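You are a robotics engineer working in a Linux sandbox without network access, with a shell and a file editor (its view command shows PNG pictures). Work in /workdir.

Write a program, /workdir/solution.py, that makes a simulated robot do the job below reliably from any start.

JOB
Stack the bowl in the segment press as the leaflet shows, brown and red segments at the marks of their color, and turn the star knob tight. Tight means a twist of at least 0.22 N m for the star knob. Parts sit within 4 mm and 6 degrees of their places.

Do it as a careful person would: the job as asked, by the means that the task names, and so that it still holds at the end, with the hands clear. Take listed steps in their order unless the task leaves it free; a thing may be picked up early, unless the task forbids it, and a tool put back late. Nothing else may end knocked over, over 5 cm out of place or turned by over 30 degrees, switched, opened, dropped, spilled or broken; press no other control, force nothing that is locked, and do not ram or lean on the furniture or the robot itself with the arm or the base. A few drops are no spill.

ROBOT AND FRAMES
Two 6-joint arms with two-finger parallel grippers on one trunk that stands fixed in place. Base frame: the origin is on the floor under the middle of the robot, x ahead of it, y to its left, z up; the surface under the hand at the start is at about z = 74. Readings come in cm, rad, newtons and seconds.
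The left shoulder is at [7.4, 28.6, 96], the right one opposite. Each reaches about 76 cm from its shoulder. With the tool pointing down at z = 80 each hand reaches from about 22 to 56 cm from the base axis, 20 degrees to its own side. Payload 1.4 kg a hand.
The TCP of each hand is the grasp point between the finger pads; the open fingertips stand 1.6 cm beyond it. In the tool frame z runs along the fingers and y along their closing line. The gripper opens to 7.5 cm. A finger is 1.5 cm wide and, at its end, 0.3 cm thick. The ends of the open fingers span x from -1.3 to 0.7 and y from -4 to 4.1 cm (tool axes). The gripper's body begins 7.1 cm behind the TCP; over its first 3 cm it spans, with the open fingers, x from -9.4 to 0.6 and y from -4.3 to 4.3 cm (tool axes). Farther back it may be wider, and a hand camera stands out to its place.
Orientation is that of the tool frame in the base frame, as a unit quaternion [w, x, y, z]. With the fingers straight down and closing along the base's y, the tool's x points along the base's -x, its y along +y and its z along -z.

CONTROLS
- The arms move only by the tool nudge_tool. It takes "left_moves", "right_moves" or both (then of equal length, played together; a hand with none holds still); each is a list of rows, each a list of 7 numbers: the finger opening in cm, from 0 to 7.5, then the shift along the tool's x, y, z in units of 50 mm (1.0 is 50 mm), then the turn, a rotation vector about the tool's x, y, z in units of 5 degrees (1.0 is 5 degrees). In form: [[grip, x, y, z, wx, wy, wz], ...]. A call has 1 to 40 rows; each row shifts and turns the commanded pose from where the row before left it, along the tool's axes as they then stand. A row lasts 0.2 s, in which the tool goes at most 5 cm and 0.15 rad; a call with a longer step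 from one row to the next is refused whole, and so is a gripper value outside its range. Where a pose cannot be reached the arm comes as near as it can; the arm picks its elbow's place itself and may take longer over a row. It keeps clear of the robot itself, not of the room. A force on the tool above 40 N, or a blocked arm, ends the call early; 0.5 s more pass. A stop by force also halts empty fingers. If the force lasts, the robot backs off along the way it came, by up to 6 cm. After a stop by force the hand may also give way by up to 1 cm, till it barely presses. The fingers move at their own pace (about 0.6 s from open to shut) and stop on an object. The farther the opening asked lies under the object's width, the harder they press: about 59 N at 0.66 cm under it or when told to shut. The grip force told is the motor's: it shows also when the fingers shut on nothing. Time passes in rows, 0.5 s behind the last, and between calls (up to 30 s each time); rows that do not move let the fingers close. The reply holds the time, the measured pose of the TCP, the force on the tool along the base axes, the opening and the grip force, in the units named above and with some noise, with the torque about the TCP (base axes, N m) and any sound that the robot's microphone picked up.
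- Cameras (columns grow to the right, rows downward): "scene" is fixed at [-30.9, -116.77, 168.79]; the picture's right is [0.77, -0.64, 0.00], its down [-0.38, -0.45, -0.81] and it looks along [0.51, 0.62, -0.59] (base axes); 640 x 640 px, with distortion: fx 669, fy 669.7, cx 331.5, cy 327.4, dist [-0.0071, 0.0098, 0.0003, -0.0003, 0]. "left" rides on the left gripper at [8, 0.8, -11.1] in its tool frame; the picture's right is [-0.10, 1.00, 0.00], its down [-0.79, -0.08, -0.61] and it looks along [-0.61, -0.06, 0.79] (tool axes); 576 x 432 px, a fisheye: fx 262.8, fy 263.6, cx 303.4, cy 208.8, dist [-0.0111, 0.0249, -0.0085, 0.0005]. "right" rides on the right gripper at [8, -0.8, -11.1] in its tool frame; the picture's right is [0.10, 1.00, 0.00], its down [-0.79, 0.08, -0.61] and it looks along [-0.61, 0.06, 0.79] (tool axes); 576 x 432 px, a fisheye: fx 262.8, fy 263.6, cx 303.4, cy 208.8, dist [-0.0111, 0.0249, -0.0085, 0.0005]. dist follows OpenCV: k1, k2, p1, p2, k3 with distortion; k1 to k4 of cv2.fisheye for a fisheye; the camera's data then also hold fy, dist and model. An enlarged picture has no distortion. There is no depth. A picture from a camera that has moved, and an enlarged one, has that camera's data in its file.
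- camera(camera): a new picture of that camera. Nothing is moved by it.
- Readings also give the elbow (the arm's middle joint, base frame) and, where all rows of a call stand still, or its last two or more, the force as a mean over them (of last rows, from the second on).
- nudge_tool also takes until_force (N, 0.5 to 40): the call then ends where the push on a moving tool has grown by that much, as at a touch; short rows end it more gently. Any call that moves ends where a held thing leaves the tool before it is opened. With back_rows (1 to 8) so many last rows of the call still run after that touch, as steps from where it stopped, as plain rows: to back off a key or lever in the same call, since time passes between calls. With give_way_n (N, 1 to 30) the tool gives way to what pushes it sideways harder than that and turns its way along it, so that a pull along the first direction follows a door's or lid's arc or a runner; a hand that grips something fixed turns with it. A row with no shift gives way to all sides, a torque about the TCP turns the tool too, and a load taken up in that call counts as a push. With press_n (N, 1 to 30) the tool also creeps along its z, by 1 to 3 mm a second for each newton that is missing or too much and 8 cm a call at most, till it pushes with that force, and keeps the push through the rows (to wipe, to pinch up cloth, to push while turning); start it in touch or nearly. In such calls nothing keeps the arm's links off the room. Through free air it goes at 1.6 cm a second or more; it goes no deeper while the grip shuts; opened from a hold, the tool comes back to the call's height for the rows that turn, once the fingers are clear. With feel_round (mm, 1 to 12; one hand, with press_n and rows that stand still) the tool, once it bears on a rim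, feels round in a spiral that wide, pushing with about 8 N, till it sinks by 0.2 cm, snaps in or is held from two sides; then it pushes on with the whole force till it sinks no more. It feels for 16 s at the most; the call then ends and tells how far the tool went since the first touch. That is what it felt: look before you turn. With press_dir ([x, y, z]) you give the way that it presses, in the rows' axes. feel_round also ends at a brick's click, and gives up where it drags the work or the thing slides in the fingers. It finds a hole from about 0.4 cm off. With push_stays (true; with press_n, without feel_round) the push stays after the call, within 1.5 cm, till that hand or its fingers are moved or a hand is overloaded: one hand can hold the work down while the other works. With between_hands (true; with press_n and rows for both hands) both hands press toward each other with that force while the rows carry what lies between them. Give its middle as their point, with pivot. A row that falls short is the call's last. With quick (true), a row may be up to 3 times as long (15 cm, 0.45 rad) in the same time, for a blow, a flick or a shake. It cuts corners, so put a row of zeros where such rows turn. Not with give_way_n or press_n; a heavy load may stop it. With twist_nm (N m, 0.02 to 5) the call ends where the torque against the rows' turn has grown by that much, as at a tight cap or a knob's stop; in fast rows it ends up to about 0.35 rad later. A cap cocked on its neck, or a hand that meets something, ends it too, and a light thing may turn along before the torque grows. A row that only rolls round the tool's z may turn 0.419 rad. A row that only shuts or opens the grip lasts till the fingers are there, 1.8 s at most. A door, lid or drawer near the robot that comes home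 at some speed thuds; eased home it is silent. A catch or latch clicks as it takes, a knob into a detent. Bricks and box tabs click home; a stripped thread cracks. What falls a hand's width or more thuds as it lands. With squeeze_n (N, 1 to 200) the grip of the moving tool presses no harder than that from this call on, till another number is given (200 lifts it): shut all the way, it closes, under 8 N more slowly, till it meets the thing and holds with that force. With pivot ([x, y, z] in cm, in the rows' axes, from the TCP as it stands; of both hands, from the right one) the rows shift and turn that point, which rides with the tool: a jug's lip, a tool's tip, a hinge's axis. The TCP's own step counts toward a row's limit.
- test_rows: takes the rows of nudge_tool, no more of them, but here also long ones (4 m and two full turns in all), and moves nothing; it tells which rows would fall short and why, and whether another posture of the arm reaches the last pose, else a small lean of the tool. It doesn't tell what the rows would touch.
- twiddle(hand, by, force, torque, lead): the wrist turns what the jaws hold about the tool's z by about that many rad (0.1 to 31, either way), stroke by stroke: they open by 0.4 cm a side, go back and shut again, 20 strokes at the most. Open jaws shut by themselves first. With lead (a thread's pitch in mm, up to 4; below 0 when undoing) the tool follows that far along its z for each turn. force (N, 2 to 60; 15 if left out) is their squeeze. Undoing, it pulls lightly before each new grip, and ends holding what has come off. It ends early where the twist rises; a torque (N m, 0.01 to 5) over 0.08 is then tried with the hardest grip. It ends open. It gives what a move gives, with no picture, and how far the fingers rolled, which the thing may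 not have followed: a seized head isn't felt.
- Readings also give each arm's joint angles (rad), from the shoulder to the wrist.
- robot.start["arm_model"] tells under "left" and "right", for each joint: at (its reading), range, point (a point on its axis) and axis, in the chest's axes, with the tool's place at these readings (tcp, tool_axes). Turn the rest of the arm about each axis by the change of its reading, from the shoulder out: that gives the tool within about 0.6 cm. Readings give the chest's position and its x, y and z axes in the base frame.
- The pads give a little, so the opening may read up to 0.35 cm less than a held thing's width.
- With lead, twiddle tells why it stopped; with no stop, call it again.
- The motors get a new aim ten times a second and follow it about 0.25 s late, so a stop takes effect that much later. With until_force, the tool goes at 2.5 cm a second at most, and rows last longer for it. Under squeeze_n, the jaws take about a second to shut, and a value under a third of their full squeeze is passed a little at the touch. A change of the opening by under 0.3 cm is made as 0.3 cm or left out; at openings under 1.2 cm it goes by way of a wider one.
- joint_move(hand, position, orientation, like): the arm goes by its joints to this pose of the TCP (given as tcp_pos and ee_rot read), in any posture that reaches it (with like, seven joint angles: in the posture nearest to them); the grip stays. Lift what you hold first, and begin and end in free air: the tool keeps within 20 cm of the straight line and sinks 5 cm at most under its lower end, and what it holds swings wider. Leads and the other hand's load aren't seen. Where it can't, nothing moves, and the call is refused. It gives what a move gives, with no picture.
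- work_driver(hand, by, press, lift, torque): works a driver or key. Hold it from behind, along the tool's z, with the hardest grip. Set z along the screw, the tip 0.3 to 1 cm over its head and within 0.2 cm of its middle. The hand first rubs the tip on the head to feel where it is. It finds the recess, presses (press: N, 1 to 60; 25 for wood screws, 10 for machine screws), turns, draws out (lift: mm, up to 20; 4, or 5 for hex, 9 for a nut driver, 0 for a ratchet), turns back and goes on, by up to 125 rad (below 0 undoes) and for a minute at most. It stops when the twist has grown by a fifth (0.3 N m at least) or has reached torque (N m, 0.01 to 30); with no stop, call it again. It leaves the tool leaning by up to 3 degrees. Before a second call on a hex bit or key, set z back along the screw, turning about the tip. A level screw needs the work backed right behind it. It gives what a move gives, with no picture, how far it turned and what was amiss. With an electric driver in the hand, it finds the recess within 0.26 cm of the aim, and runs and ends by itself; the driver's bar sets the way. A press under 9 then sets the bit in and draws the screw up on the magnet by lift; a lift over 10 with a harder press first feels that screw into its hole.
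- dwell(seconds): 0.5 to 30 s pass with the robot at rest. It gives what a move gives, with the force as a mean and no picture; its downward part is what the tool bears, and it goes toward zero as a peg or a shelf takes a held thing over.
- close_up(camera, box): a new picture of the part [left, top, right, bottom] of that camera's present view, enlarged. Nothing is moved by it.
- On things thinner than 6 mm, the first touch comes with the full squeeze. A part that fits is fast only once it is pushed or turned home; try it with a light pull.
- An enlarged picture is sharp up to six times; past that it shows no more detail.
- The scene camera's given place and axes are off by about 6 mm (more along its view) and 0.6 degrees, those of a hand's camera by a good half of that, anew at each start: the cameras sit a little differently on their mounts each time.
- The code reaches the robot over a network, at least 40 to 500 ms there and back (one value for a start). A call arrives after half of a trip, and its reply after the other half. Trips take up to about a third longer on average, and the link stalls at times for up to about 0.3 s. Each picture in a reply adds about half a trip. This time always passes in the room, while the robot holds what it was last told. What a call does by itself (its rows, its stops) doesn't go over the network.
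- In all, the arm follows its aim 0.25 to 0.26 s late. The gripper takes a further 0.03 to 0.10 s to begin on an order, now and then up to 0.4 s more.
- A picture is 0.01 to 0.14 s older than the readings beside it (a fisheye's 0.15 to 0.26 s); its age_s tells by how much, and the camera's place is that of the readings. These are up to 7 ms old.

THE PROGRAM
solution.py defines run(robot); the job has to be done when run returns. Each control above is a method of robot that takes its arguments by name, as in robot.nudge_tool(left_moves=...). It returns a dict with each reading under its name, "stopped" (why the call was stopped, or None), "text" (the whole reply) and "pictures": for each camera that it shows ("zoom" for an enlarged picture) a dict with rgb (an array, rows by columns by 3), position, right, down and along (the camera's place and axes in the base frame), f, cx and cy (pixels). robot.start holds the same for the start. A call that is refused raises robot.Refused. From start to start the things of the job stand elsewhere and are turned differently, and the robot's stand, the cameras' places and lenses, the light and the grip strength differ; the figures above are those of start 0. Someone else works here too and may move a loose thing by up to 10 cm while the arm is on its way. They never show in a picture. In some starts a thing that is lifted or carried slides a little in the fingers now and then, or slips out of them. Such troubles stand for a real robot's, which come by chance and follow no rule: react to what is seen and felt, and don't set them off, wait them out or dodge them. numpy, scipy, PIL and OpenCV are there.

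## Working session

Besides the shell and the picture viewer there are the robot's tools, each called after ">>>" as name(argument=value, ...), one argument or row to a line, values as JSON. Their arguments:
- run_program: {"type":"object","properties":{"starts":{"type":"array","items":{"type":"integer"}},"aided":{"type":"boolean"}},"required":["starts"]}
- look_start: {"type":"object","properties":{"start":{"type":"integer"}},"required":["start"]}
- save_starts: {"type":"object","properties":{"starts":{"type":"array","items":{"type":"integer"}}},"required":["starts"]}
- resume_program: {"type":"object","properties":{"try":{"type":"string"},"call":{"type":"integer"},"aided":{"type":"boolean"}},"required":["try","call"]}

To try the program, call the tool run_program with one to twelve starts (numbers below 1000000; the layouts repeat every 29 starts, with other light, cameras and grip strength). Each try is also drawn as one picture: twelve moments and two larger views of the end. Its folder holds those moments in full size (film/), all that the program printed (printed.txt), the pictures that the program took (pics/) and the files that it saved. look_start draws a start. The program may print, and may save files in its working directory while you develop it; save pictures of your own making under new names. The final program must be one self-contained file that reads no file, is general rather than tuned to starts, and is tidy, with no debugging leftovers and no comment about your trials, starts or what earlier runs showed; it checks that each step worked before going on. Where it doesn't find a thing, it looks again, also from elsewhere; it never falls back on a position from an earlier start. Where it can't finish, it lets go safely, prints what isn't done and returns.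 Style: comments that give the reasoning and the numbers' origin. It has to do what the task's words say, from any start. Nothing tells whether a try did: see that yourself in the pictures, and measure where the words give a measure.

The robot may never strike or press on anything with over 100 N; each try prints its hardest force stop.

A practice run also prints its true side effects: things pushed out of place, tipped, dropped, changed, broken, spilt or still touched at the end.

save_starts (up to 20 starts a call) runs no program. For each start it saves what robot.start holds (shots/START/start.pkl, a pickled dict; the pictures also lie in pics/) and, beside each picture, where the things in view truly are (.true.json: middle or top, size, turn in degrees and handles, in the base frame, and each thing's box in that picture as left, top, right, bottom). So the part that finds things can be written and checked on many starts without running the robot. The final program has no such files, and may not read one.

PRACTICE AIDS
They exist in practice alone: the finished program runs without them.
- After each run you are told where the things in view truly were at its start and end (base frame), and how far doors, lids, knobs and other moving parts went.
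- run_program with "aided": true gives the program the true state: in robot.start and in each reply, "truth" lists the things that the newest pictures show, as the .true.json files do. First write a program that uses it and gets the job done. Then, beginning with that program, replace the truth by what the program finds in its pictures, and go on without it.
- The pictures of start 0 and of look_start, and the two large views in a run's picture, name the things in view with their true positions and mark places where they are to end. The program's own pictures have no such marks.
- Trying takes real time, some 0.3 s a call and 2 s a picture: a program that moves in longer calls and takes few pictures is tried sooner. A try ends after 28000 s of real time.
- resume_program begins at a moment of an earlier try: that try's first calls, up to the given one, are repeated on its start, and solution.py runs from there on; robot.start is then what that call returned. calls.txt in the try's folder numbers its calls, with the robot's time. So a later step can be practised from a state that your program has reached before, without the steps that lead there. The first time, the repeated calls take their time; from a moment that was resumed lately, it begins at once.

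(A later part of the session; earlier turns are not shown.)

```bash
cd /workdir/dev; cat src/37_parts.py src/55_room.py src/60_plan.py; cat show.py
```

```text
# ---------------------------------------------------------------------------------------------
# The loose parts. Each has its origin at half height, with z up as it sits in the press.
# ---------------------------------------------------------------------------------------------
# The fingers close along a line through a point, on that width; their tips pass the point by depth.
Pinch = collections.namedtuple("Pinch", "point closing width depth cost")


class Kind:
    """A sort of part.

    folds: how often it repeats in a turn about z (0 if it is round). flips: whether upside down is the same.
    rests: the ways it can lie, as the direction that then points down; it may be put down in the first stands.
    slack: by how many degrees it may be let go tilted and still fall into the intended rest.
    """

    def __init__(self, name, colour, shape, folds, flips, rests, pinches, squeeze, slack=0, stands=1):
        self.name, self.colour, self.shape, self.folds, self.flips = name, colour, shape, folds, flips
        self.rests, self.squeeze, self.slack, self.stands = unit(rests), squeeze, slack, stands
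        self.pinches = [Pinch(tuple(point), tuple(closing), *rest) for point, closing, *rest in pinches]
        self.solids, self.radius = shape.solids, shape.radius
        self.half = float(shape.corners[:, 2].max())
        steps = folds or 24
        self.symmetries = np.array([spin(Z * 2 * np.pi * k / steps) @ spin(X * np.pi * flip)
                                    for flip in range(1 + flips) for k in range(steps)])

    def drop(self, T):
        """How far its lowest point lies under its origin."""
        return -float((self.shape.corners @ T[2, :3]).min())

    def lying(self, down, yaw):
        """The pose in which it lies on z = 0 with that direction down."""
        R = turn(Z * yaw) @ (turn(X * np.pi) if down[2] > 0.999 else turn_onto(down, -Z))
        return pose(R, Z * self.drop(R))

    def nearest_rest(self, T):
        """The rest that a pose is nearest to, as a direction of this very pose, and the angle to it."""
        down = -T[2, :3]
        rests = np.vstack([self.rests @ S[:3, :3].T for S in self.symmetries])
        best = rests[(rests @ down).argmax()]
        return best, float(np.arccos(min(best @ down, 1.0)))

    def like(self, T, model):
        """The description of pose T, among those that symmetry allows, which is nearest to a model pose."""
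        T = max((T @ S for S in self.symmetries), key=lambda pose_: np.trace(model[:3, :3].T @ pose_[:3, :3]))
        return T if self.folds else T @ spin(Z * yaw_of(inverse(T) @ model))


def cylinder(radius, low, high, sides=24):
    return prism_edges(regular(radius, sides), low, high), [prism_corners(regular(radius, sides), low, high)]


def segment_kind(wood):
    """A twelfth of a ring, with its long face toward +x."""
    polygon = [(-1.2, -1.195), (1.2, -1.84), (1.2, 1.84), (-1.2, 1.195)]
    shape = Shape(prism_edges(polygon, -1.1, 1.1), [prism_corners(polygon, -1.1, 1.1)], 0.15)
    # The fingertips end at half height, over the press's fence. The slanted faces give a poor hold.
    pinches = [(0 * X, X, 2.4, 0.05, 0), (0 * X, Z, 2.2, 0.25, 0), (0.1 * X, Y, 3.4, 0.25, 13)]
    return Kind(wood + " segment", wood, shape, 1, True, [-Z, polar(1, 105 * DEG), X, -X], pinches, 25, 20, 2)


def ring_kind(wood, outer, inner):
    """A twelve-sided ring, 1.9 high; outer and inner are the distances of its flats from the axis."""
    out, hole = (regular(r / np.cos(15 * DEG), 12, 15 * DEG) for r in (outer, inner))
    shape = Shape(prism_edges(out, -0.95, 0.95) + prism_edges(hole[::-1], -0.95, 0.95),
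                  [prism_corners([out[k - 1], out[k], hole[k], hole[k - 1]], -0.95, 0.95) for k in range(12)])
    pinches = [(X * (outer + inner) / 2, X, outer - inner, depth, cost)
               for depth, cost in ((0.45, 0), (0.1, 2), (-0.2, 5))]
    return Kind(wood + " ring", wood, shape, 12, True, [-Z], pinches, 45)


def spider_kind():
    """A hub with three fins, whose chamfered steps lie 1 mm inside the three rings."""
    low, profile, steps = -3.55, [(1.0, -3.55)], []
    for radius, top in ((5.1, -0.83), (4.0, 1.1), (3.0, 3.05)):
        corners = [(radius, low), (radius, top - 0.54), (radius - 0.32, top)]
        profile, steps, low = profile + corners, steps + [[(0, low), *corners, (0, top)]], top
    hub, solids = cylinder(1.13, -3.55, 3.55, 16)
    edges = [e for e in hub if e[1][2] > 0] + painted(regular(0.55, 12), 3.55)
    fin = [e for e in prism_edges(profile + [(1.0, low)], -0.31, 0.31) if max(e[0][0], e[1][0]) > 1.1]
    for angle in np.arange(3) * 120 * DEG:
        T = spin(Z * angle) @ spin(X * 90 * DEG)
        edges += placed(T, fin)
        solids += [carry(T, prism_corners(step, -0.31, 0.31)) for step in steps]
    pinches = [((r, 0, z), Y, 0.62, 0.6, cost) for r, z, cost in ((2.4, 1.2, 0), (2.9, -0.2, 0), (3.8, -1.6, 2))]
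    lying = polar(np.cos(15 * DEG), 60 * DEG, np.sin(15 * DEG))
    return Kind("spider", "orange", Shape(edges, solids), 3, False, [-Z, lying], pinches, 45, 15, 2)


def disc_kind():
    (plate, plate_solid), (foot, foot_solid) = cylinder(4.17, -1.5, 0, 36), cylinder(2.38, 0.01, 1.5)
    shape = Shape(plate + foot + painted(regular(0.55, 12), 1.5), plate_solid + foot_solid)
    pinches = [(0.75 * Z, X, 4.76, depth, cost) for depth, cost in ((0.3, 0), (0.0, 2))]
    return Kind("base disc", "walnut", shape, 0, False, [-Z], pinches, 35)


def washer_kind():
    edges, solids = cylinder(1.71, -0.75, 0.75)
    edges += painted(regular(0.57, 12), 0.75) + painted(regular(0.57, 12), -0.75, -Z)
    return Kind("washer", "steel", Shape(edges, solids, 0.1), 0, True, [-Z, X], [(0 * X, X, 3.42, 0.2, 0)], 25, 35)


def knob_kind():
    """A hub under a core with six lobes. Black on black, only its outline and its top's rim can be seen."""
    hub, solids = cylinder(0.95, -1.45, -0.15, 16)
    edges = [e for e in hub if e[1][2] < -1.4 or e[4]] + painted(regular(1.5), 1.38)
    solids.append(prism_corners(regular(1.45, 12), -0.15, 1.45))
    lobe, (lobe_solid,) = cylinder(0.69, -0.15, 1.3, 16)
    for angle in POCKETS[::2]:
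        T = spin(Z * angle) @ shift(X * 1.69)
        edges += placed(T, [e[:4] + (True,) for e in lobe if e[0][0] + e[1][0] > -0.5])
        solids.append(carry(T, lobe_solid))
    return Kind("star knob", "black", Shape(edges, solids, 0.1), 6, False, [-Z, polar(1, 30 * DEG), Z],
                [(0.55 * Z, X, 4.76, 0.7, 0)], 30, 10, 2)


MAPLE, WALNUT, PADAUK = (segment_kind(wood) for wood in ("maple", "walnut", "padauk"))
RINGS = [ring_kind("walnut", 7.6, 5.2), ring_kind("maple", 6.5, 4.1), ring_kind("padauk", 5.4, 3.1)]
SPIDER, DISC, WASHER, KNOB = spider_kind(), disc_kind(), washer_kind(), knob_kind()
# How many there are, the largest first: a piece of a ring could otherwise pass for a segment.
STOCK = {**dict.fromkeys([*RINGS, SPIDER, DISC], 1), MAPLE: 6, WALNUT: 3, PADAUK: 3, KNOB: 1, WASHER: 1}
# ---------------------------------------------------------------------------------------------
# What stands where, and ways through it.
# ---------------------------------------------------------------------------------------------
FIXED = np.eye(4)
TABLE_TOP = Solids([box(-20, 130, -130, 130, TABLE - 10, TABLE)])
# The shelf that carries the arms, the mast behind it, and the two turrets.
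TRUNK = Solids([box(-8, 16.3, -44, 44, 80, 92.3), box(-10, 1, -6, 6, 92, 180),
                *(prism_corners(regular(6.5, 8), 92, 103) + [6, y, 0] for y in (-30, 30))])
# Until the table has been seen, the hands keep above the press's rod and before the leaflet.
UNSEEN = Solids([box(16, 130, -130, 130, TABLE, 92.5), box(60, 130, -130, 130, 92, 102)])
# Behind the board stand a tray and the leaflet, which leans back by 22 degrees.
BEHIND = Solids([[[x, y, z] for y in (-60, 60) for x, z in ((-0.3, 2.5), (8.5, 26), (40, 26), (40, 2.5))]])


class Thing:
    """A part and where it was last seen. One that sits in the press has a seat, its pose on the press."""

    def __init__(self, kind, T):
        self.kind, self.pose, self.seat = kind, T, None
        self.lost, self.hunted, self.failures = T is None, False, 0

    @property
    def body(self):
        return self.kind.solids, self.pose


class Room:
    def __init__(self, arms):
        self.arms, self.things, self.press, self.ground = arms, [], None, None

    def move_press(self, T):
        self.press = T
        for thing in self.things:
            if thing.seat is not None:
                thing.pose = T @ thing.seat

    def bodies(self, but=None):
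        return [(PRESS.solids, self.press)] + [t.body for t in self.things if t is not but and not t.lost]

    def obstacles(self, but=None):
        if self.ground is None:
            return [(TRUNK, FIXED), (UNSEEN, FIXED)]
        ground = self.ground
        # A part that lies behind the board shows that there is room for it.
        back = 0 if but is None else carry(inverse(ground.pose), but.pose[:3, 3])[0] + 3
        behind = ground.pose @ shift(X * max(ground.half[0], back))
        return [(ground.solids, ground.pose), *self.bodies(but), (TABLE_TOP, FIXED), (TRUNK, FIXED), (BEHIND, behind)]

    def clearance(self, arm, q, opening, obstacles, most, held=None, enough=-np.inf):
        """The least distance of the arm, and of what it holds, from the obstacles; it stops under enough."""
        tool, balls = arm.tool_at(q), arm.chain.balls(q) + arm.errors[6:9]
        movers = [(hand(opening, arm.side), tool)] + ([(held[0], tool @ inverse(held[1]))] if held else [])
        for solids, T in obstacles:
            if solids.radius > 9:
                most = min(most, solids.distance(carry(inverse(T), balls)).min() - 4.5)
            for mover in movers:
                most = apart((solids, T), mover, most)
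            if most < enough:
                break
        return most

    def route(self, arm, goal, opening, thing=None, grip=None):
        """A list of joint angles that ends with the goal, or None. With a grip, the arm holds the thing."""
        held = None if grip is None else (thing.kind.solids, grip)
        other = self.arms[1 - self.arms.index(arm)]
        obstacles = self.obstacles(thing if held else None) + [(hand(other.opening, other.side), other.tool)]
        start, margin = arm.joints, 2.2  # the arm cuts corners by about 1 cm, and things are known to 1 cm
        ends = [(arm.tool_at(q)[:3, 3], self.clearance(arm, q, opening, obstacles, margin, held))
                for q in (start, goal)]

        def free(a, b):
            count = int(np.abs(b - a) @ [50, 50, 45, 25, 20, 13] / 2.5) + 2
            for t in sorted(np.linspace(0, 1, count), key=lambda t: (7.7 * t + 0.15) % 1):
                q = a + t * (b - a)
                place = arm.tool_at(q)[:3, 3]
                need = min(margin, *(least - 0.15 + 0.2 * norm(place - end) for end, least in ends))
                if self.clearance(arm, q, opening, obstacles, margin, held, need) < need:
                    return False
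            return True

        def raised(q, height):
            T = arm.tool_at(q)
            return q if T[2, 3] > height else arm.nearest(shift(Z * (height - T[2, 3])) @ T, q)

        if free(start, goal):
            return [goal]
        for height in (85, 88, 92, 96, 100, 105):
            up, down = raised(start, height), raised(goal, height)
            for way in ([up, goal], [down, goal], [up, down, goal]):
                if all(free(a, b) for a, b in zip([start] + way, way)):
                    return way
        # Otherwise a tree of short legs grows from each end until the two see each other.
        random, trees = np.random.default_rng(0), [[[start]], [[goal]]]
        for attempt in range(240):
            tree, opposite = trees[attempt % 2], trees[1 - attempt % 2]
            way = tree[random.integers(len(tree))]
            q = way[-1] + random.normal(size=6) * [0.2, 0.15, 0.2, 0.3, 0.2, 0.5] * random.uniform(0.3, 1.5)
            q = raised(q, arm.tool_at(way[-1])[2, 3])
            if arm.leeway(q) > 0.04 and free(way[-1], q):
                tree.append(way + [q])
                nearest = min(opposite, key=lambda other_way: norm(other_way[-1] - q))
                if free(q, nearest[-1]):
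                    first, second = (nearest, tree[-1]) if attempt % 2 else (tree[-1], nearest)
                    return first[1:] + second[::-1]
        return None

    def free_spots(self, thing, count=14):
        """Places on the board, spread out, at which a part can be put down."""
        ground, radius = self.ground, thing.kind.radius
        spots = carry(ground.pose, [[x, y, 0] for x in np.arange(-18, 18, 1.5) for y in np.arange(-42, 42, 1.5)])
        room = np.minimum(PRESS.solids.distance(carry(inverse(self.press), spots + Z)), 2 - ground.outside(spots))
        for solids, T in self.bodies(thing)[1:]:
            room = np.minimum(room, np.linalg.norm((spots - T[:3, 3])[:, :2], axis=1) - 0.9 * solids.radius)
        room -= radius
        reach = np.sort([np.linalg.norm((spots - arm.foot)[:, :2], axis=1) for arm in self.arms], 0)
        # Roomy places that both arms reach come first.
        merit = np.minimum(room, 4.5) - 0.1 * np.maximum(reach[1] - 45, 0) - 0.2 * np.maximum(reach[0] - 42, 0)
        merit[(room < 1.2) | (ground.outside(spots) > -0.6 * radius - 1.5)] = -np.inf
        chosen = []
        while len(chosen) < count and merit.max() > -np.inf:
            chosen.append(spots[merit.argmax()])
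            merit[np.linalg.norm(spots - chosen[-1], axis=1) < 6] = -np.inf
        return chosen
# ---------------------------------------------------------------------------------------------
# Planning grips. A part may have to be put down on its way, to be turned over or to change hands.
# ---------------------------------------------------------------------------------------------
ANGLES = 72  # directions from which the fingers come, round the closing line
HOVER = 4.5  # from this much higher, the hand's camera sees a part past the fingertips
CARRY_COST = 10


class Seat:
    """A place in the press. A part arrives at the height arrival over it, and is last aimed at the height gate."""

    def __init__(self, kind, bottom, radius=0.0, angle=0.0, rim=ROD_TOP):
        self.kind, self.thing = kind, None
        self.pose = spin(Z * angle) @ shift([radius, 0, bottom + kind.half])
        self.gate, self.on_rod = rim - bottom + 0.35, rim == ROD_TOP
        self.play = 0.15 if kind in RINGS else 0.05
        self.arrival = HOVER if radius else ROD_TOP - bottom + 1.6


@functools.lru_cache(maxsize=None)
def grips_of(kind, pinch):
    """The tool's poses in the part's frame by way round and angle, and whether only the pads touch it there."""
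    point, closing = np.array(pinch.point), np.array(pinch.closing)
    first = unit(np.cross(closing, np.cross(-Z if abs(closing[2]) < 0.9 else X, closing)))
    grips, fair = np.zeros((2, ANGLES, 4, 4)), np.zeros((2, ANGLES), bool)
    for side, angle in np.ndindex(2, ANGLES):
        y, z = closing * (1 - 2 * side), turn(closing * angle * 2 * np.pi / ANGLES) @ first
        grips[side, angle] = grip = pose(np.array([np.cross(y, z), y, z]).T, point + (pinch.depth - TIP) * z)
        fair[side, angle] = all(apart((hand(pinch.width + wider, "left"), grip), (kind.solids, FIXED), 1) > 0.05
                                for wider in (0.3, 1.8))
    return grips, fair


def skewed(pinch):
    """Pinches that meet the faces 13 degrees askew. They hold well enough to bring a part to a better place."""
    closing = np.array(pinch.closing)
    across = np.cross(closing, Z if abs(closing[2]) < 0.9 else X)
    return [pinch._replace(closing=tuple(turn(13 * DEG * axis) @ closing), width=pinch.width + 0.4, cost=pinch.cost + 6)
            for axis in (across, -across, np.cross(across, closing), np.cross(closing, across))]


def approach(kind, T, tool):
    """The shift from a grip to where the fingers are clear of the part: upward, but along the pads."""
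    way = unit(Z - tool[2, 1] * tool[:3, 1])
    top = (carry(T, kind.shape.corners) @ way).max()
    return way * max(HOVER, top - carry(tool, Z * TIP) @ way + 2.0)


def posture_costs(arms, tools, lift, floor):
    """What speaks against each tool pose, for each arm: lean, and joints near their ends there or a lift higher."""
    costs = np.full((len(arms), *tools.shape[:-2]), np.inf, np.float32)
    extremes = np.array([[-0.47, 0, TIP], [0.62, 0, TIP], [-9.4, 0, -5.5], [9.8, 0, -11], [8.2, 0, -9.3]])
    lowest = (tools[..., 2, :3] @ extremes.T).min(-1) + tools[..., 2, 3]
    fair = (tools[..., 2, 2] < -np.cos(63 * DEG)) & (lowest > floor + 0.1)
    low = tools[fair]
    lean = np.arccos(np.minimum(-low[:, 2, 2], 1))
    for arm, cost in zip(arms, costs):
        if len(low) and np.linalg.norm(low[:, :2, 3] - arm.foot[:2], axis=1).min() < 74:
            leeway = arm.leeway(arm.joints_for(np.array([low, shift(Z * lift) @ low]))).min(0)
            strain = 2.5 * (lean / (30 * DEG)) ** 2 + 4 * np.maximum(1 - leeway / 0.25, 0)
            cost[fair] = np.where(leeway > 0.06, strain, np.inf)
    return costs


class Plan:
    """The first carry on the cheapest way of a thing to one of some seats; its cost is infinite if there is none.

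    Places are where it lies, the seats, and rests on free spots. Postures are costed for all of them at once; the
    slower test for collisions is made only along the way that seems best, until a way passes.
    effort 0 allows one carry only, 1 detours, 2 also skewed pinches and less room round the fingers.
    held is the plan by which the thing has been picked up already; with aside, it has to be put down first.
    """

    def __init__(self, room, thing, seats, effort, held=None, aside=False):
        self.room, self.thing, self.seats, self.effort, kind = room, thing, seats, effort, thing.kind
        self.obstacles, self.first = room.obstacles(thing), 1 + len(seats)
        self.pinches = kind.pinches + [other for pinch in kind.pinches for other in skewed(pinch)
                                       if effort == 2 and pinch.cost < 10]
        if held:
            self.pinches.append(held.pinch._replace(point=tuple(carry(held.grip, Z * (TIP - held.pinch.depth))),
                                                    closing=tuple(held.grip[:3, 1])))
        grips, fair = map(np.array, zip(*(grips_of(kind, pinch) for pinch in self.pinches)))
        self.grips = kind.symmetries @ grips[:, :, :, None]
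        stands = [shift(spot) @ T for spot in room.free_spots(thing, 18 - 5 * effort)
                  for T in orientations(kind, False, kind.stands)[::1 + (kind.folds == 1)]] if effort else []
        self.places = np.array([thing.pose] + [room.press @ seat.pose for seat in seats] + stands)
        lifts = [HOVER] + [seat.arrival for seat in seats] + [HOVER] * len(stands)
        costs = np.stack([posture_costs(room.arms, T @ self.grips, lift, BOARD if number else TABLE)
                          for number, (T, lift) in enumerate(zip(self.places, lifts))], 1)
        fair[-1] |= bool(held)
        costs += np.where(fair, np.array([pinch.cost / 2 for pinch in self.pinches])[:, None, None], np.inf)[..., None]
        for end in (thing.pose, room.press):  # short carries are better
            costs[:, self.first:].T[...] += 0.02 * np.linalg.norm((self.places - end)[self.first:, :2, 3], axis=1)[:, None]
        costs[:, 1:self.first, len(kind.pinches):len(self.pinches) - bool(held and not aside)] = np.inf
        if kind is KNOB:  # it is turned in the grip in which it arrives
            costs[:, 1:self.first, self.grips[..., 2, 2] > -0.995] = np.inf
        passed = set()
        if held:
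            angle = int((grips[-1, 0, :, :3, 2] @ held.grip[:3, 2]).argmax())
            station = room.arms.index(held.arm), 0, len(self.pinches) - 1, 0, angle, 0
            costs[:, 0], costs[:, 1:self.first, -1, :, np.arange(ANGLES) != angle] = np.inf, np.inf
            costs[station] = 0
            passed.add(station)
        self.cost = np.inf
        self.choose(costs, passed)

    def choose(self, costs, passed):
        least = costs.min(-1)
        for _ in range(150):
            cost, stations = self.cheapest(least)
            stations = [(*station, int(costs[station].argmin())) for station in stations]
            doubtful = [station for station in stations if station not in passed]
            for arm, place, pinch, side, angle, symmetry in doubtful:
                # Neighbours of a grip that fails are likely to be tried next, so they are tested right away.
                for step in sorted(range(-4, 5), key=abs):
                    station = arm, place, pinch, side, (angle + step) % ANGLES, symmetry
                    if station not in passed and costs[station] < np.inf:
                        if self.fits(station):
                            passed.add(station)
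                            break
                        costs[station] = np.inf
                        least[station[:-1]] = costs[station[:-1]].min()
            if all(station in passed for station in stations):
                break
        if stations and all(station in passed for station in stations):
            pick, put = stations[:2]
            self.cost, self.arm, self.pinch = cost, self.room.arms[pick[0]], self.pinches[pick[2]]
            self.grip, self.seat = self.grips[pick[2:]], self.seat_at(put[1])
            self.tool = self.places[put[1]] @ self.grips[put[2:]]  # where the part is to be let go
            self.target = self.tool @ inverse(self.grip)

    def cheapest(self, least):
        """The least total cost, and the stations on that way: (arm, place, pinch, way round, angle)."""
        first, slack = self.first, self.thing.kind.slack * ANGLES // 360
        tilts = np.arange(-slack, slack + 1)
        puts = least.copy()
        for tilt in tilts:
            np.minimum(puts[:, first:], np.roll(least[:, first:], -tilt, -1) + 0.4 * abs(int(tilt)), puts[:, first:])
        to_go = np.full(len(self.places), np.inf, np.float32)
        for _ in range(4 if len(self.places) > first else 1):
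            to_go[0], to_go[1:first] = np.inf, 0
            onward = puts + to_go[:, None, None, None]
            totals = least + onward.min(1, keepdims=True)
            to_go = CARRY_COST + totals.min((0, 2, 3, 4))
        place, stations = 0, []
        while to_go[0] < np.inf and not 0 < place < first:
            arm, pinch, side, angle = map(int, np.unravel_index(totals[:, place].argmin(), totals[:, place].shape))
            stations.append((arm, place, pinch, side, angle))
            place = int(onward[arm, :, pinch, side, angle].argmin())
            if place >= first:
                angles = (angle + tilts) % ANGLES
                angle = int(angles[(least[arm, place, pinch, side, angles] + 0.4 * np.abs(tilts)).argmin()])
            stations.append((arm, place, pinch, side, angle))
        return float(to_go[0]), stations

    def seat_at(self, place):
        return self.seats[place - 1] if 0 < place < self.first else None

    def fits(self, station):
        arm, place, pinch = station[:3]
        return self.is_clear(self.room.arms[arm], self.places[place], self.grips[station[2:]],
                             self.pinches[pinch].width, self.seat_at(place))

    def spare(self, seat=None):
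        """How much wider than the part the fingers open, and how far they keep from other things."""
        return (0.7, 0.08) if seat or self.effort == 2 else (1.8, 0.27)

    def is_clear(self, arm, T, grip, width, seat=None):
        """Whether the open hand can come to a grip of the part at T, and leave it."""
        tool, (wider, margin) = T @ grip, self.spare(seat)
        away = Z * seat.arrival if seat else approach(self.thing.kind, T, tool)
        for share in np.linspace(0, 1, int(norm(away) / 2) + 1):
            q, need = arm.joints_for(shift(share * away) @ tool), margin + 0.02 * share * norm(away)
            if arm.leeway(q) < 0.04 or self.room.clearance(arm, q, width + wider, self.obstacles, 1, None, need) < need:
                return False
        return True
"""python3 show.py RUN cols size [raw] [crop=x0,y0,x1,y1] z1 z2 .. -> /tmp/a.png with the logged fits drawn"""
import sys; sys.path.insert(0,'/workdir/dev')
from tools import *
G={}; loadsrc(G)
KINDS={k.name:k for k in G['STOCK']}
def getview(run,n,L=None,z=None):
    L=L or runlog(run); z=z or zoompaths(run); l=[l for l in L if l['what']=='view' and l['zoom']==n][0]
    d=loadpic(z[n]); v=G['View'](d['rgb'],d['f'],[d['cx'],d['cy']],l['pose'],l['grey']); v.log=l
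    v.blind=cv2.dilate(v.silhouette(G['hand'](l['opening'],l['side']),l['tool'],9),np.ones((7,7)))
    return v
def overlay(v,items,k=2,g=.7):
    im=cv2.resize(gamma(v.rgb,g),None,fx=k,fy=k,interpolation=cv2.INTER_CUBIC)
    for shape,T,col in items:
        idx,_=shape.visible(G['carry'](G['inverse'](T),v.eye))
        for p in v.project(G['carry'](T,shape.points[idx])):
            cv2.circle(im,tuple(np.clip(((p+.5)*k-.5)*4,-1e5,1e5).round().astype(int).tolist()),2*k,col,-1,cv2.LINE_AA,2)
    return im
def sheet(ims,cols,size,out='/tmp/a.png'):
    ims=[cv2.resize(i,(size,int(size*i.shape[0]/i.shape[1])),interpolation=cv2.INTER_AREA) for i in ims]
    h=max(i.shape[0] for i in ims); ims=[np.pad(i,((0,h-i.shape[0]),(0,0),(0,0))) for i in ims]
    ims+=[np.zeros_like(ims[0])]*(-len(ims)%cols)
    Image.fromarray(np.vstack([np.hstack(ims[i:i+cols]) for i in range(0,len(ims),cols)])).save(out)
if __name__=='__main__':
    run,cols,size=sys.argv[1],int(sys.argv[2]),int(sys.argv[3]); L=runlog(run); z=zoompaths(run); ims=[]; raw=False; crop=None
    for a in sys.argv[4:]:
        if a in('raw','fit'): raw=a=='raw'; continue
        if a.startswith('crop='): crop=[int(x) for x in a[5:].split(',')] if a[5:] else None; continue
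        n=int(a); v=getview(run,n,L,z)
        items=[] if raw else [((G['PRESS'] if f['kind']=='press' else KINDS[f['kind']].shape),v.pose@f['pose'],{'press':(0,255,255),'held':(255,0,255)}.get(f['tag'],(0,255,0))) for f in L if f['what']=='fit' and f['zoom']==n and f['pose'] is not None]
        k=2 if not crop else 3
        im=overlay(v,items,k)
        if crop: im=np.ascontiguousarray(im[crop[1]*k:crop[3]*k,crop[0]*k:crop[2]*k])
        cv2.putText(im,a,(8,40),0,1.3,(255,255,0),3); ims.append(im)
    sheet(ims,cols,size)
```

```bash
cd /workdir/dev; python3 show.py 13_0 3 520 218 219 220 221 225 226; cp /tmp/a.png /tmp/b.png
```

```text
(no output)
```

View /tmp/b.png

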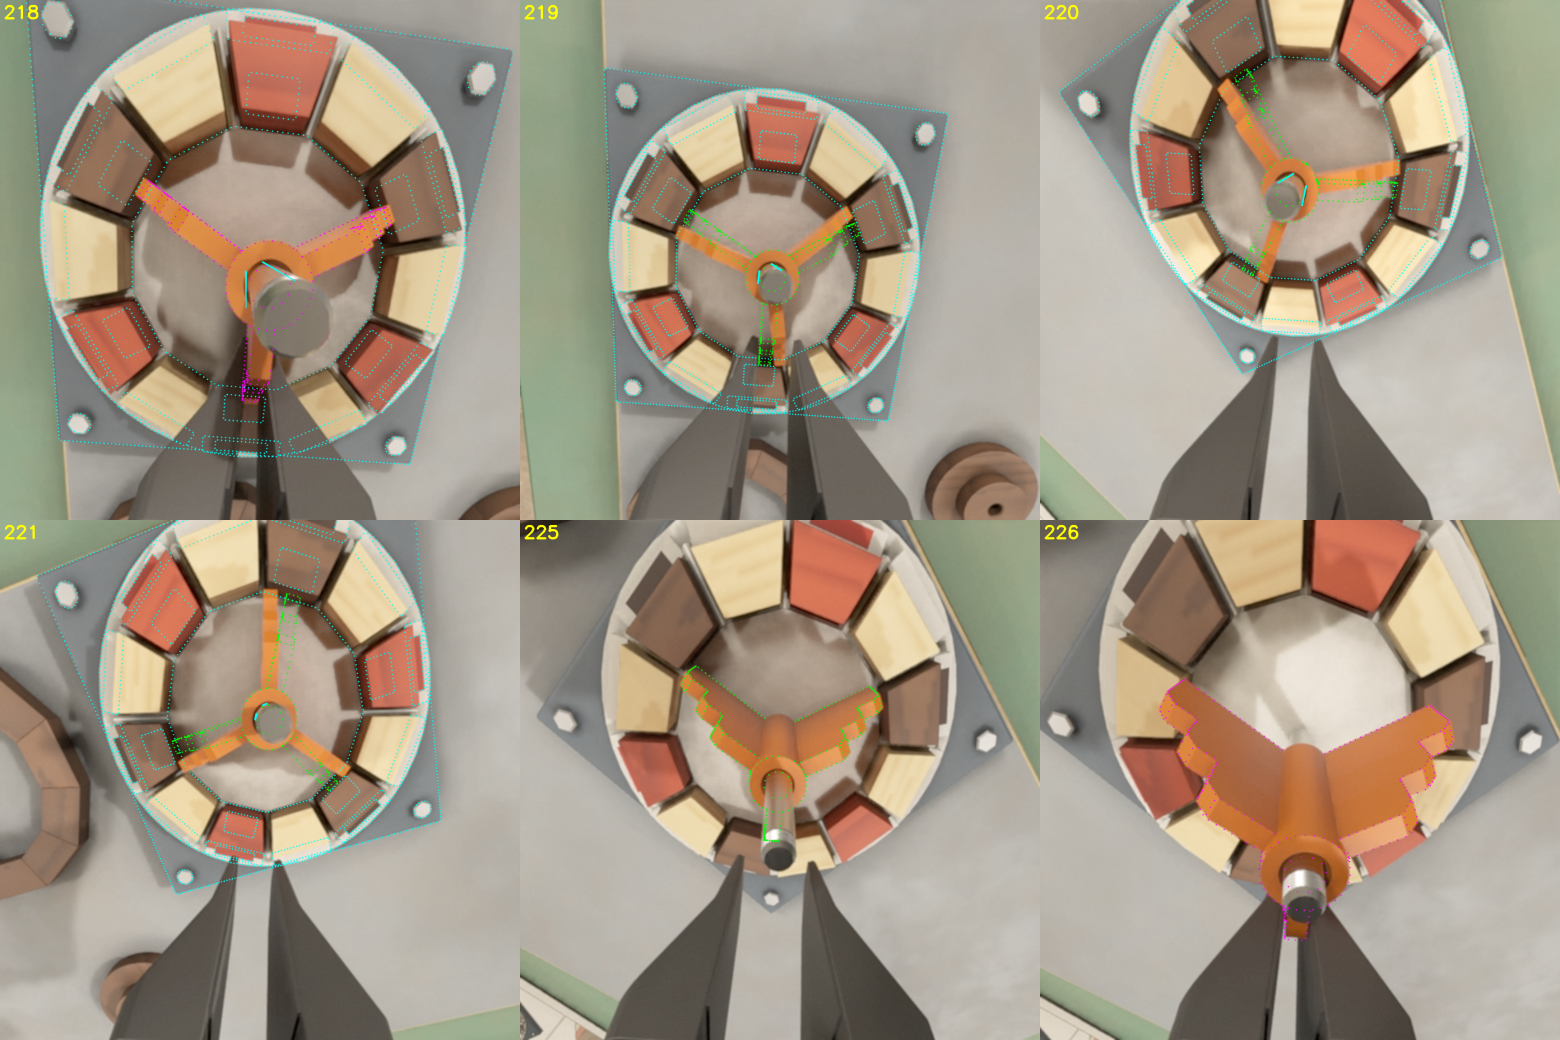

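```bash
cd /workdir/dev; python3 show.py 13_9 3 520 raw 58 62 83 97 fit 97 113; cp /tmp/a.png /tmp/b.png; python3 show.py 13_4 3 520 crop=130,130,450,450 175 176 182 183 191 192; cp /tmp/a.png /tmp/c.png; grep -A60 "PLAN \[call 472" ../runs/013_start4/trace.txt | cut -c1-150
```

```text
 939.2 z168 PLAN [call 472] maple segment [44.9 -2.4 76.5] t0 lean 0 pinch 0 right -> seat -30 effort 0 lean 0 cost 10 cpu 46 wall 1139
 953.9 z169    refit TARGET maple segment [44.9 -2.4 76.5] 0.96 [-2.2  1.2  4.1  0.3  0.1 -0.2]
 967.5 z170    held 0.83 122 [ 0.4  0.   0.8  0.2 -0.8 -0.4] open 2.32
 974.5 z172 gate [ 3.   0.5 -9.9  0.2 -0.4 -0.3]
 976.7 z173 gate [ 1.2  0.5 -5.1  0.4 -0.1 -0.3]
 979.0 z174 gate [ 1.1 -0.2 -2.5  0.4 -0.2 -0.3]
 981.2 z175 gate [-0.2 -0.2 -0.1  0.6  0.   0.2]
 984.1 z175   step [-1.2 -0.7 -7.1  0.5  0.1 -0.3] [-0.4 -0.4  2.8]
 985.9 z175   step [-2.3 -1.2 -4.8  0.5  0.2 -0.4] [1.6 0.7 6.1]
 987.4 z175   step [-2.2 -1.1 -4.8  0.5  0.2 -0.4] [1.6 0.4 6.1]
 989.0 z175   step [-2.2 -1.1 -4.8  0.5  0.2 -0.4] [ 1.4 -0.   6.2]
 989.0 z176 down [-2.6 -1.1 -5.   0.4  0.5 -0.5]
 995.7 z178 gate [ 1.1  0.3 -9.5  0.  -0.2 -0.2]
 998.0 z179 gate [ 0.2  0.1 -5.2 -0.  -0.2 -0.2]
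1000.2 z180 gate [ 0.5  0.3 -2.5  0.  -0.5  0. ]
1002.5 z181 gate [ 1.1  0.6  1.5  0.1 -0.8  0.1]
1004.9 z182 gate [ 0.2  0.2  1.6  0.1 -0.6  0.2]
1007.4 z182   step [ -3.9  -1.6 -10.   -0.3   0.3   0.2] [ 7.3  3.2 -1. ]
1009.1 z182   step [-2.6 -1.3 -6.3 -0.6  0.5 -0.2] [ 9.3  4.2 -1.8]
1010.7 z182   step [-3.1 -1.5 -4.5 -0.7  0.8 -0.3] [ 8.4  4.  -1.3]
1013.4 z182   step [-2.8 -1.5 -3.7 -0.6  0.8 -0.2] [-1.7 -0.4  5.8]
1013.4 z183 down [-3.3 -1.  -4.2 -0.6  0.9 -0.2]
1020.2 z185 gate [ -3.1   0.2 -11.9  -0.1   0.6  -0.1]
1022.4 z186 gate [-0.4  1.3 -5.3  0.2 -0.3 -0. ]
1024.7 z187 gate [-0.8 -0.6 -4.5 -0.4 -0.3 -0.1]
1027.0 z188 gate [ 0.6 -0.1 -1.2 -0.4 -0.4 -0.1]
1029.3 z189 gate [ 2.2 -0.   1.3 -0.5 -0.7 -0.2]
1032.2 z190 gate [ 1.4  0.7  1.6 -0.3 -0.5 -0.1]
1034.4 z191 gate [ 1.1  0.6  1.4 -0.3 -0.5  0.2]
1036.9 z191   step [ 2.   1.3 -7.3 -0.4 -0.3  0.2] [ 9.1  3.5 -1.6]
1039.8 z191   step [ 2.   1.2 -7.2 -0.6 -0.1  0.1] [-3.3 -0.2  7.1]
1041.4 z191   step [ 2.1  1.3 -7.1 -0.5 -0.1  0.1] [-3.3 -0.4  7.3]
1041.4 z192 down [ 1.9  1.8 -7.5 -0.5 -0.1  0.2]
1048.1 z193 END cpu 48.59 wall 1300.35
```

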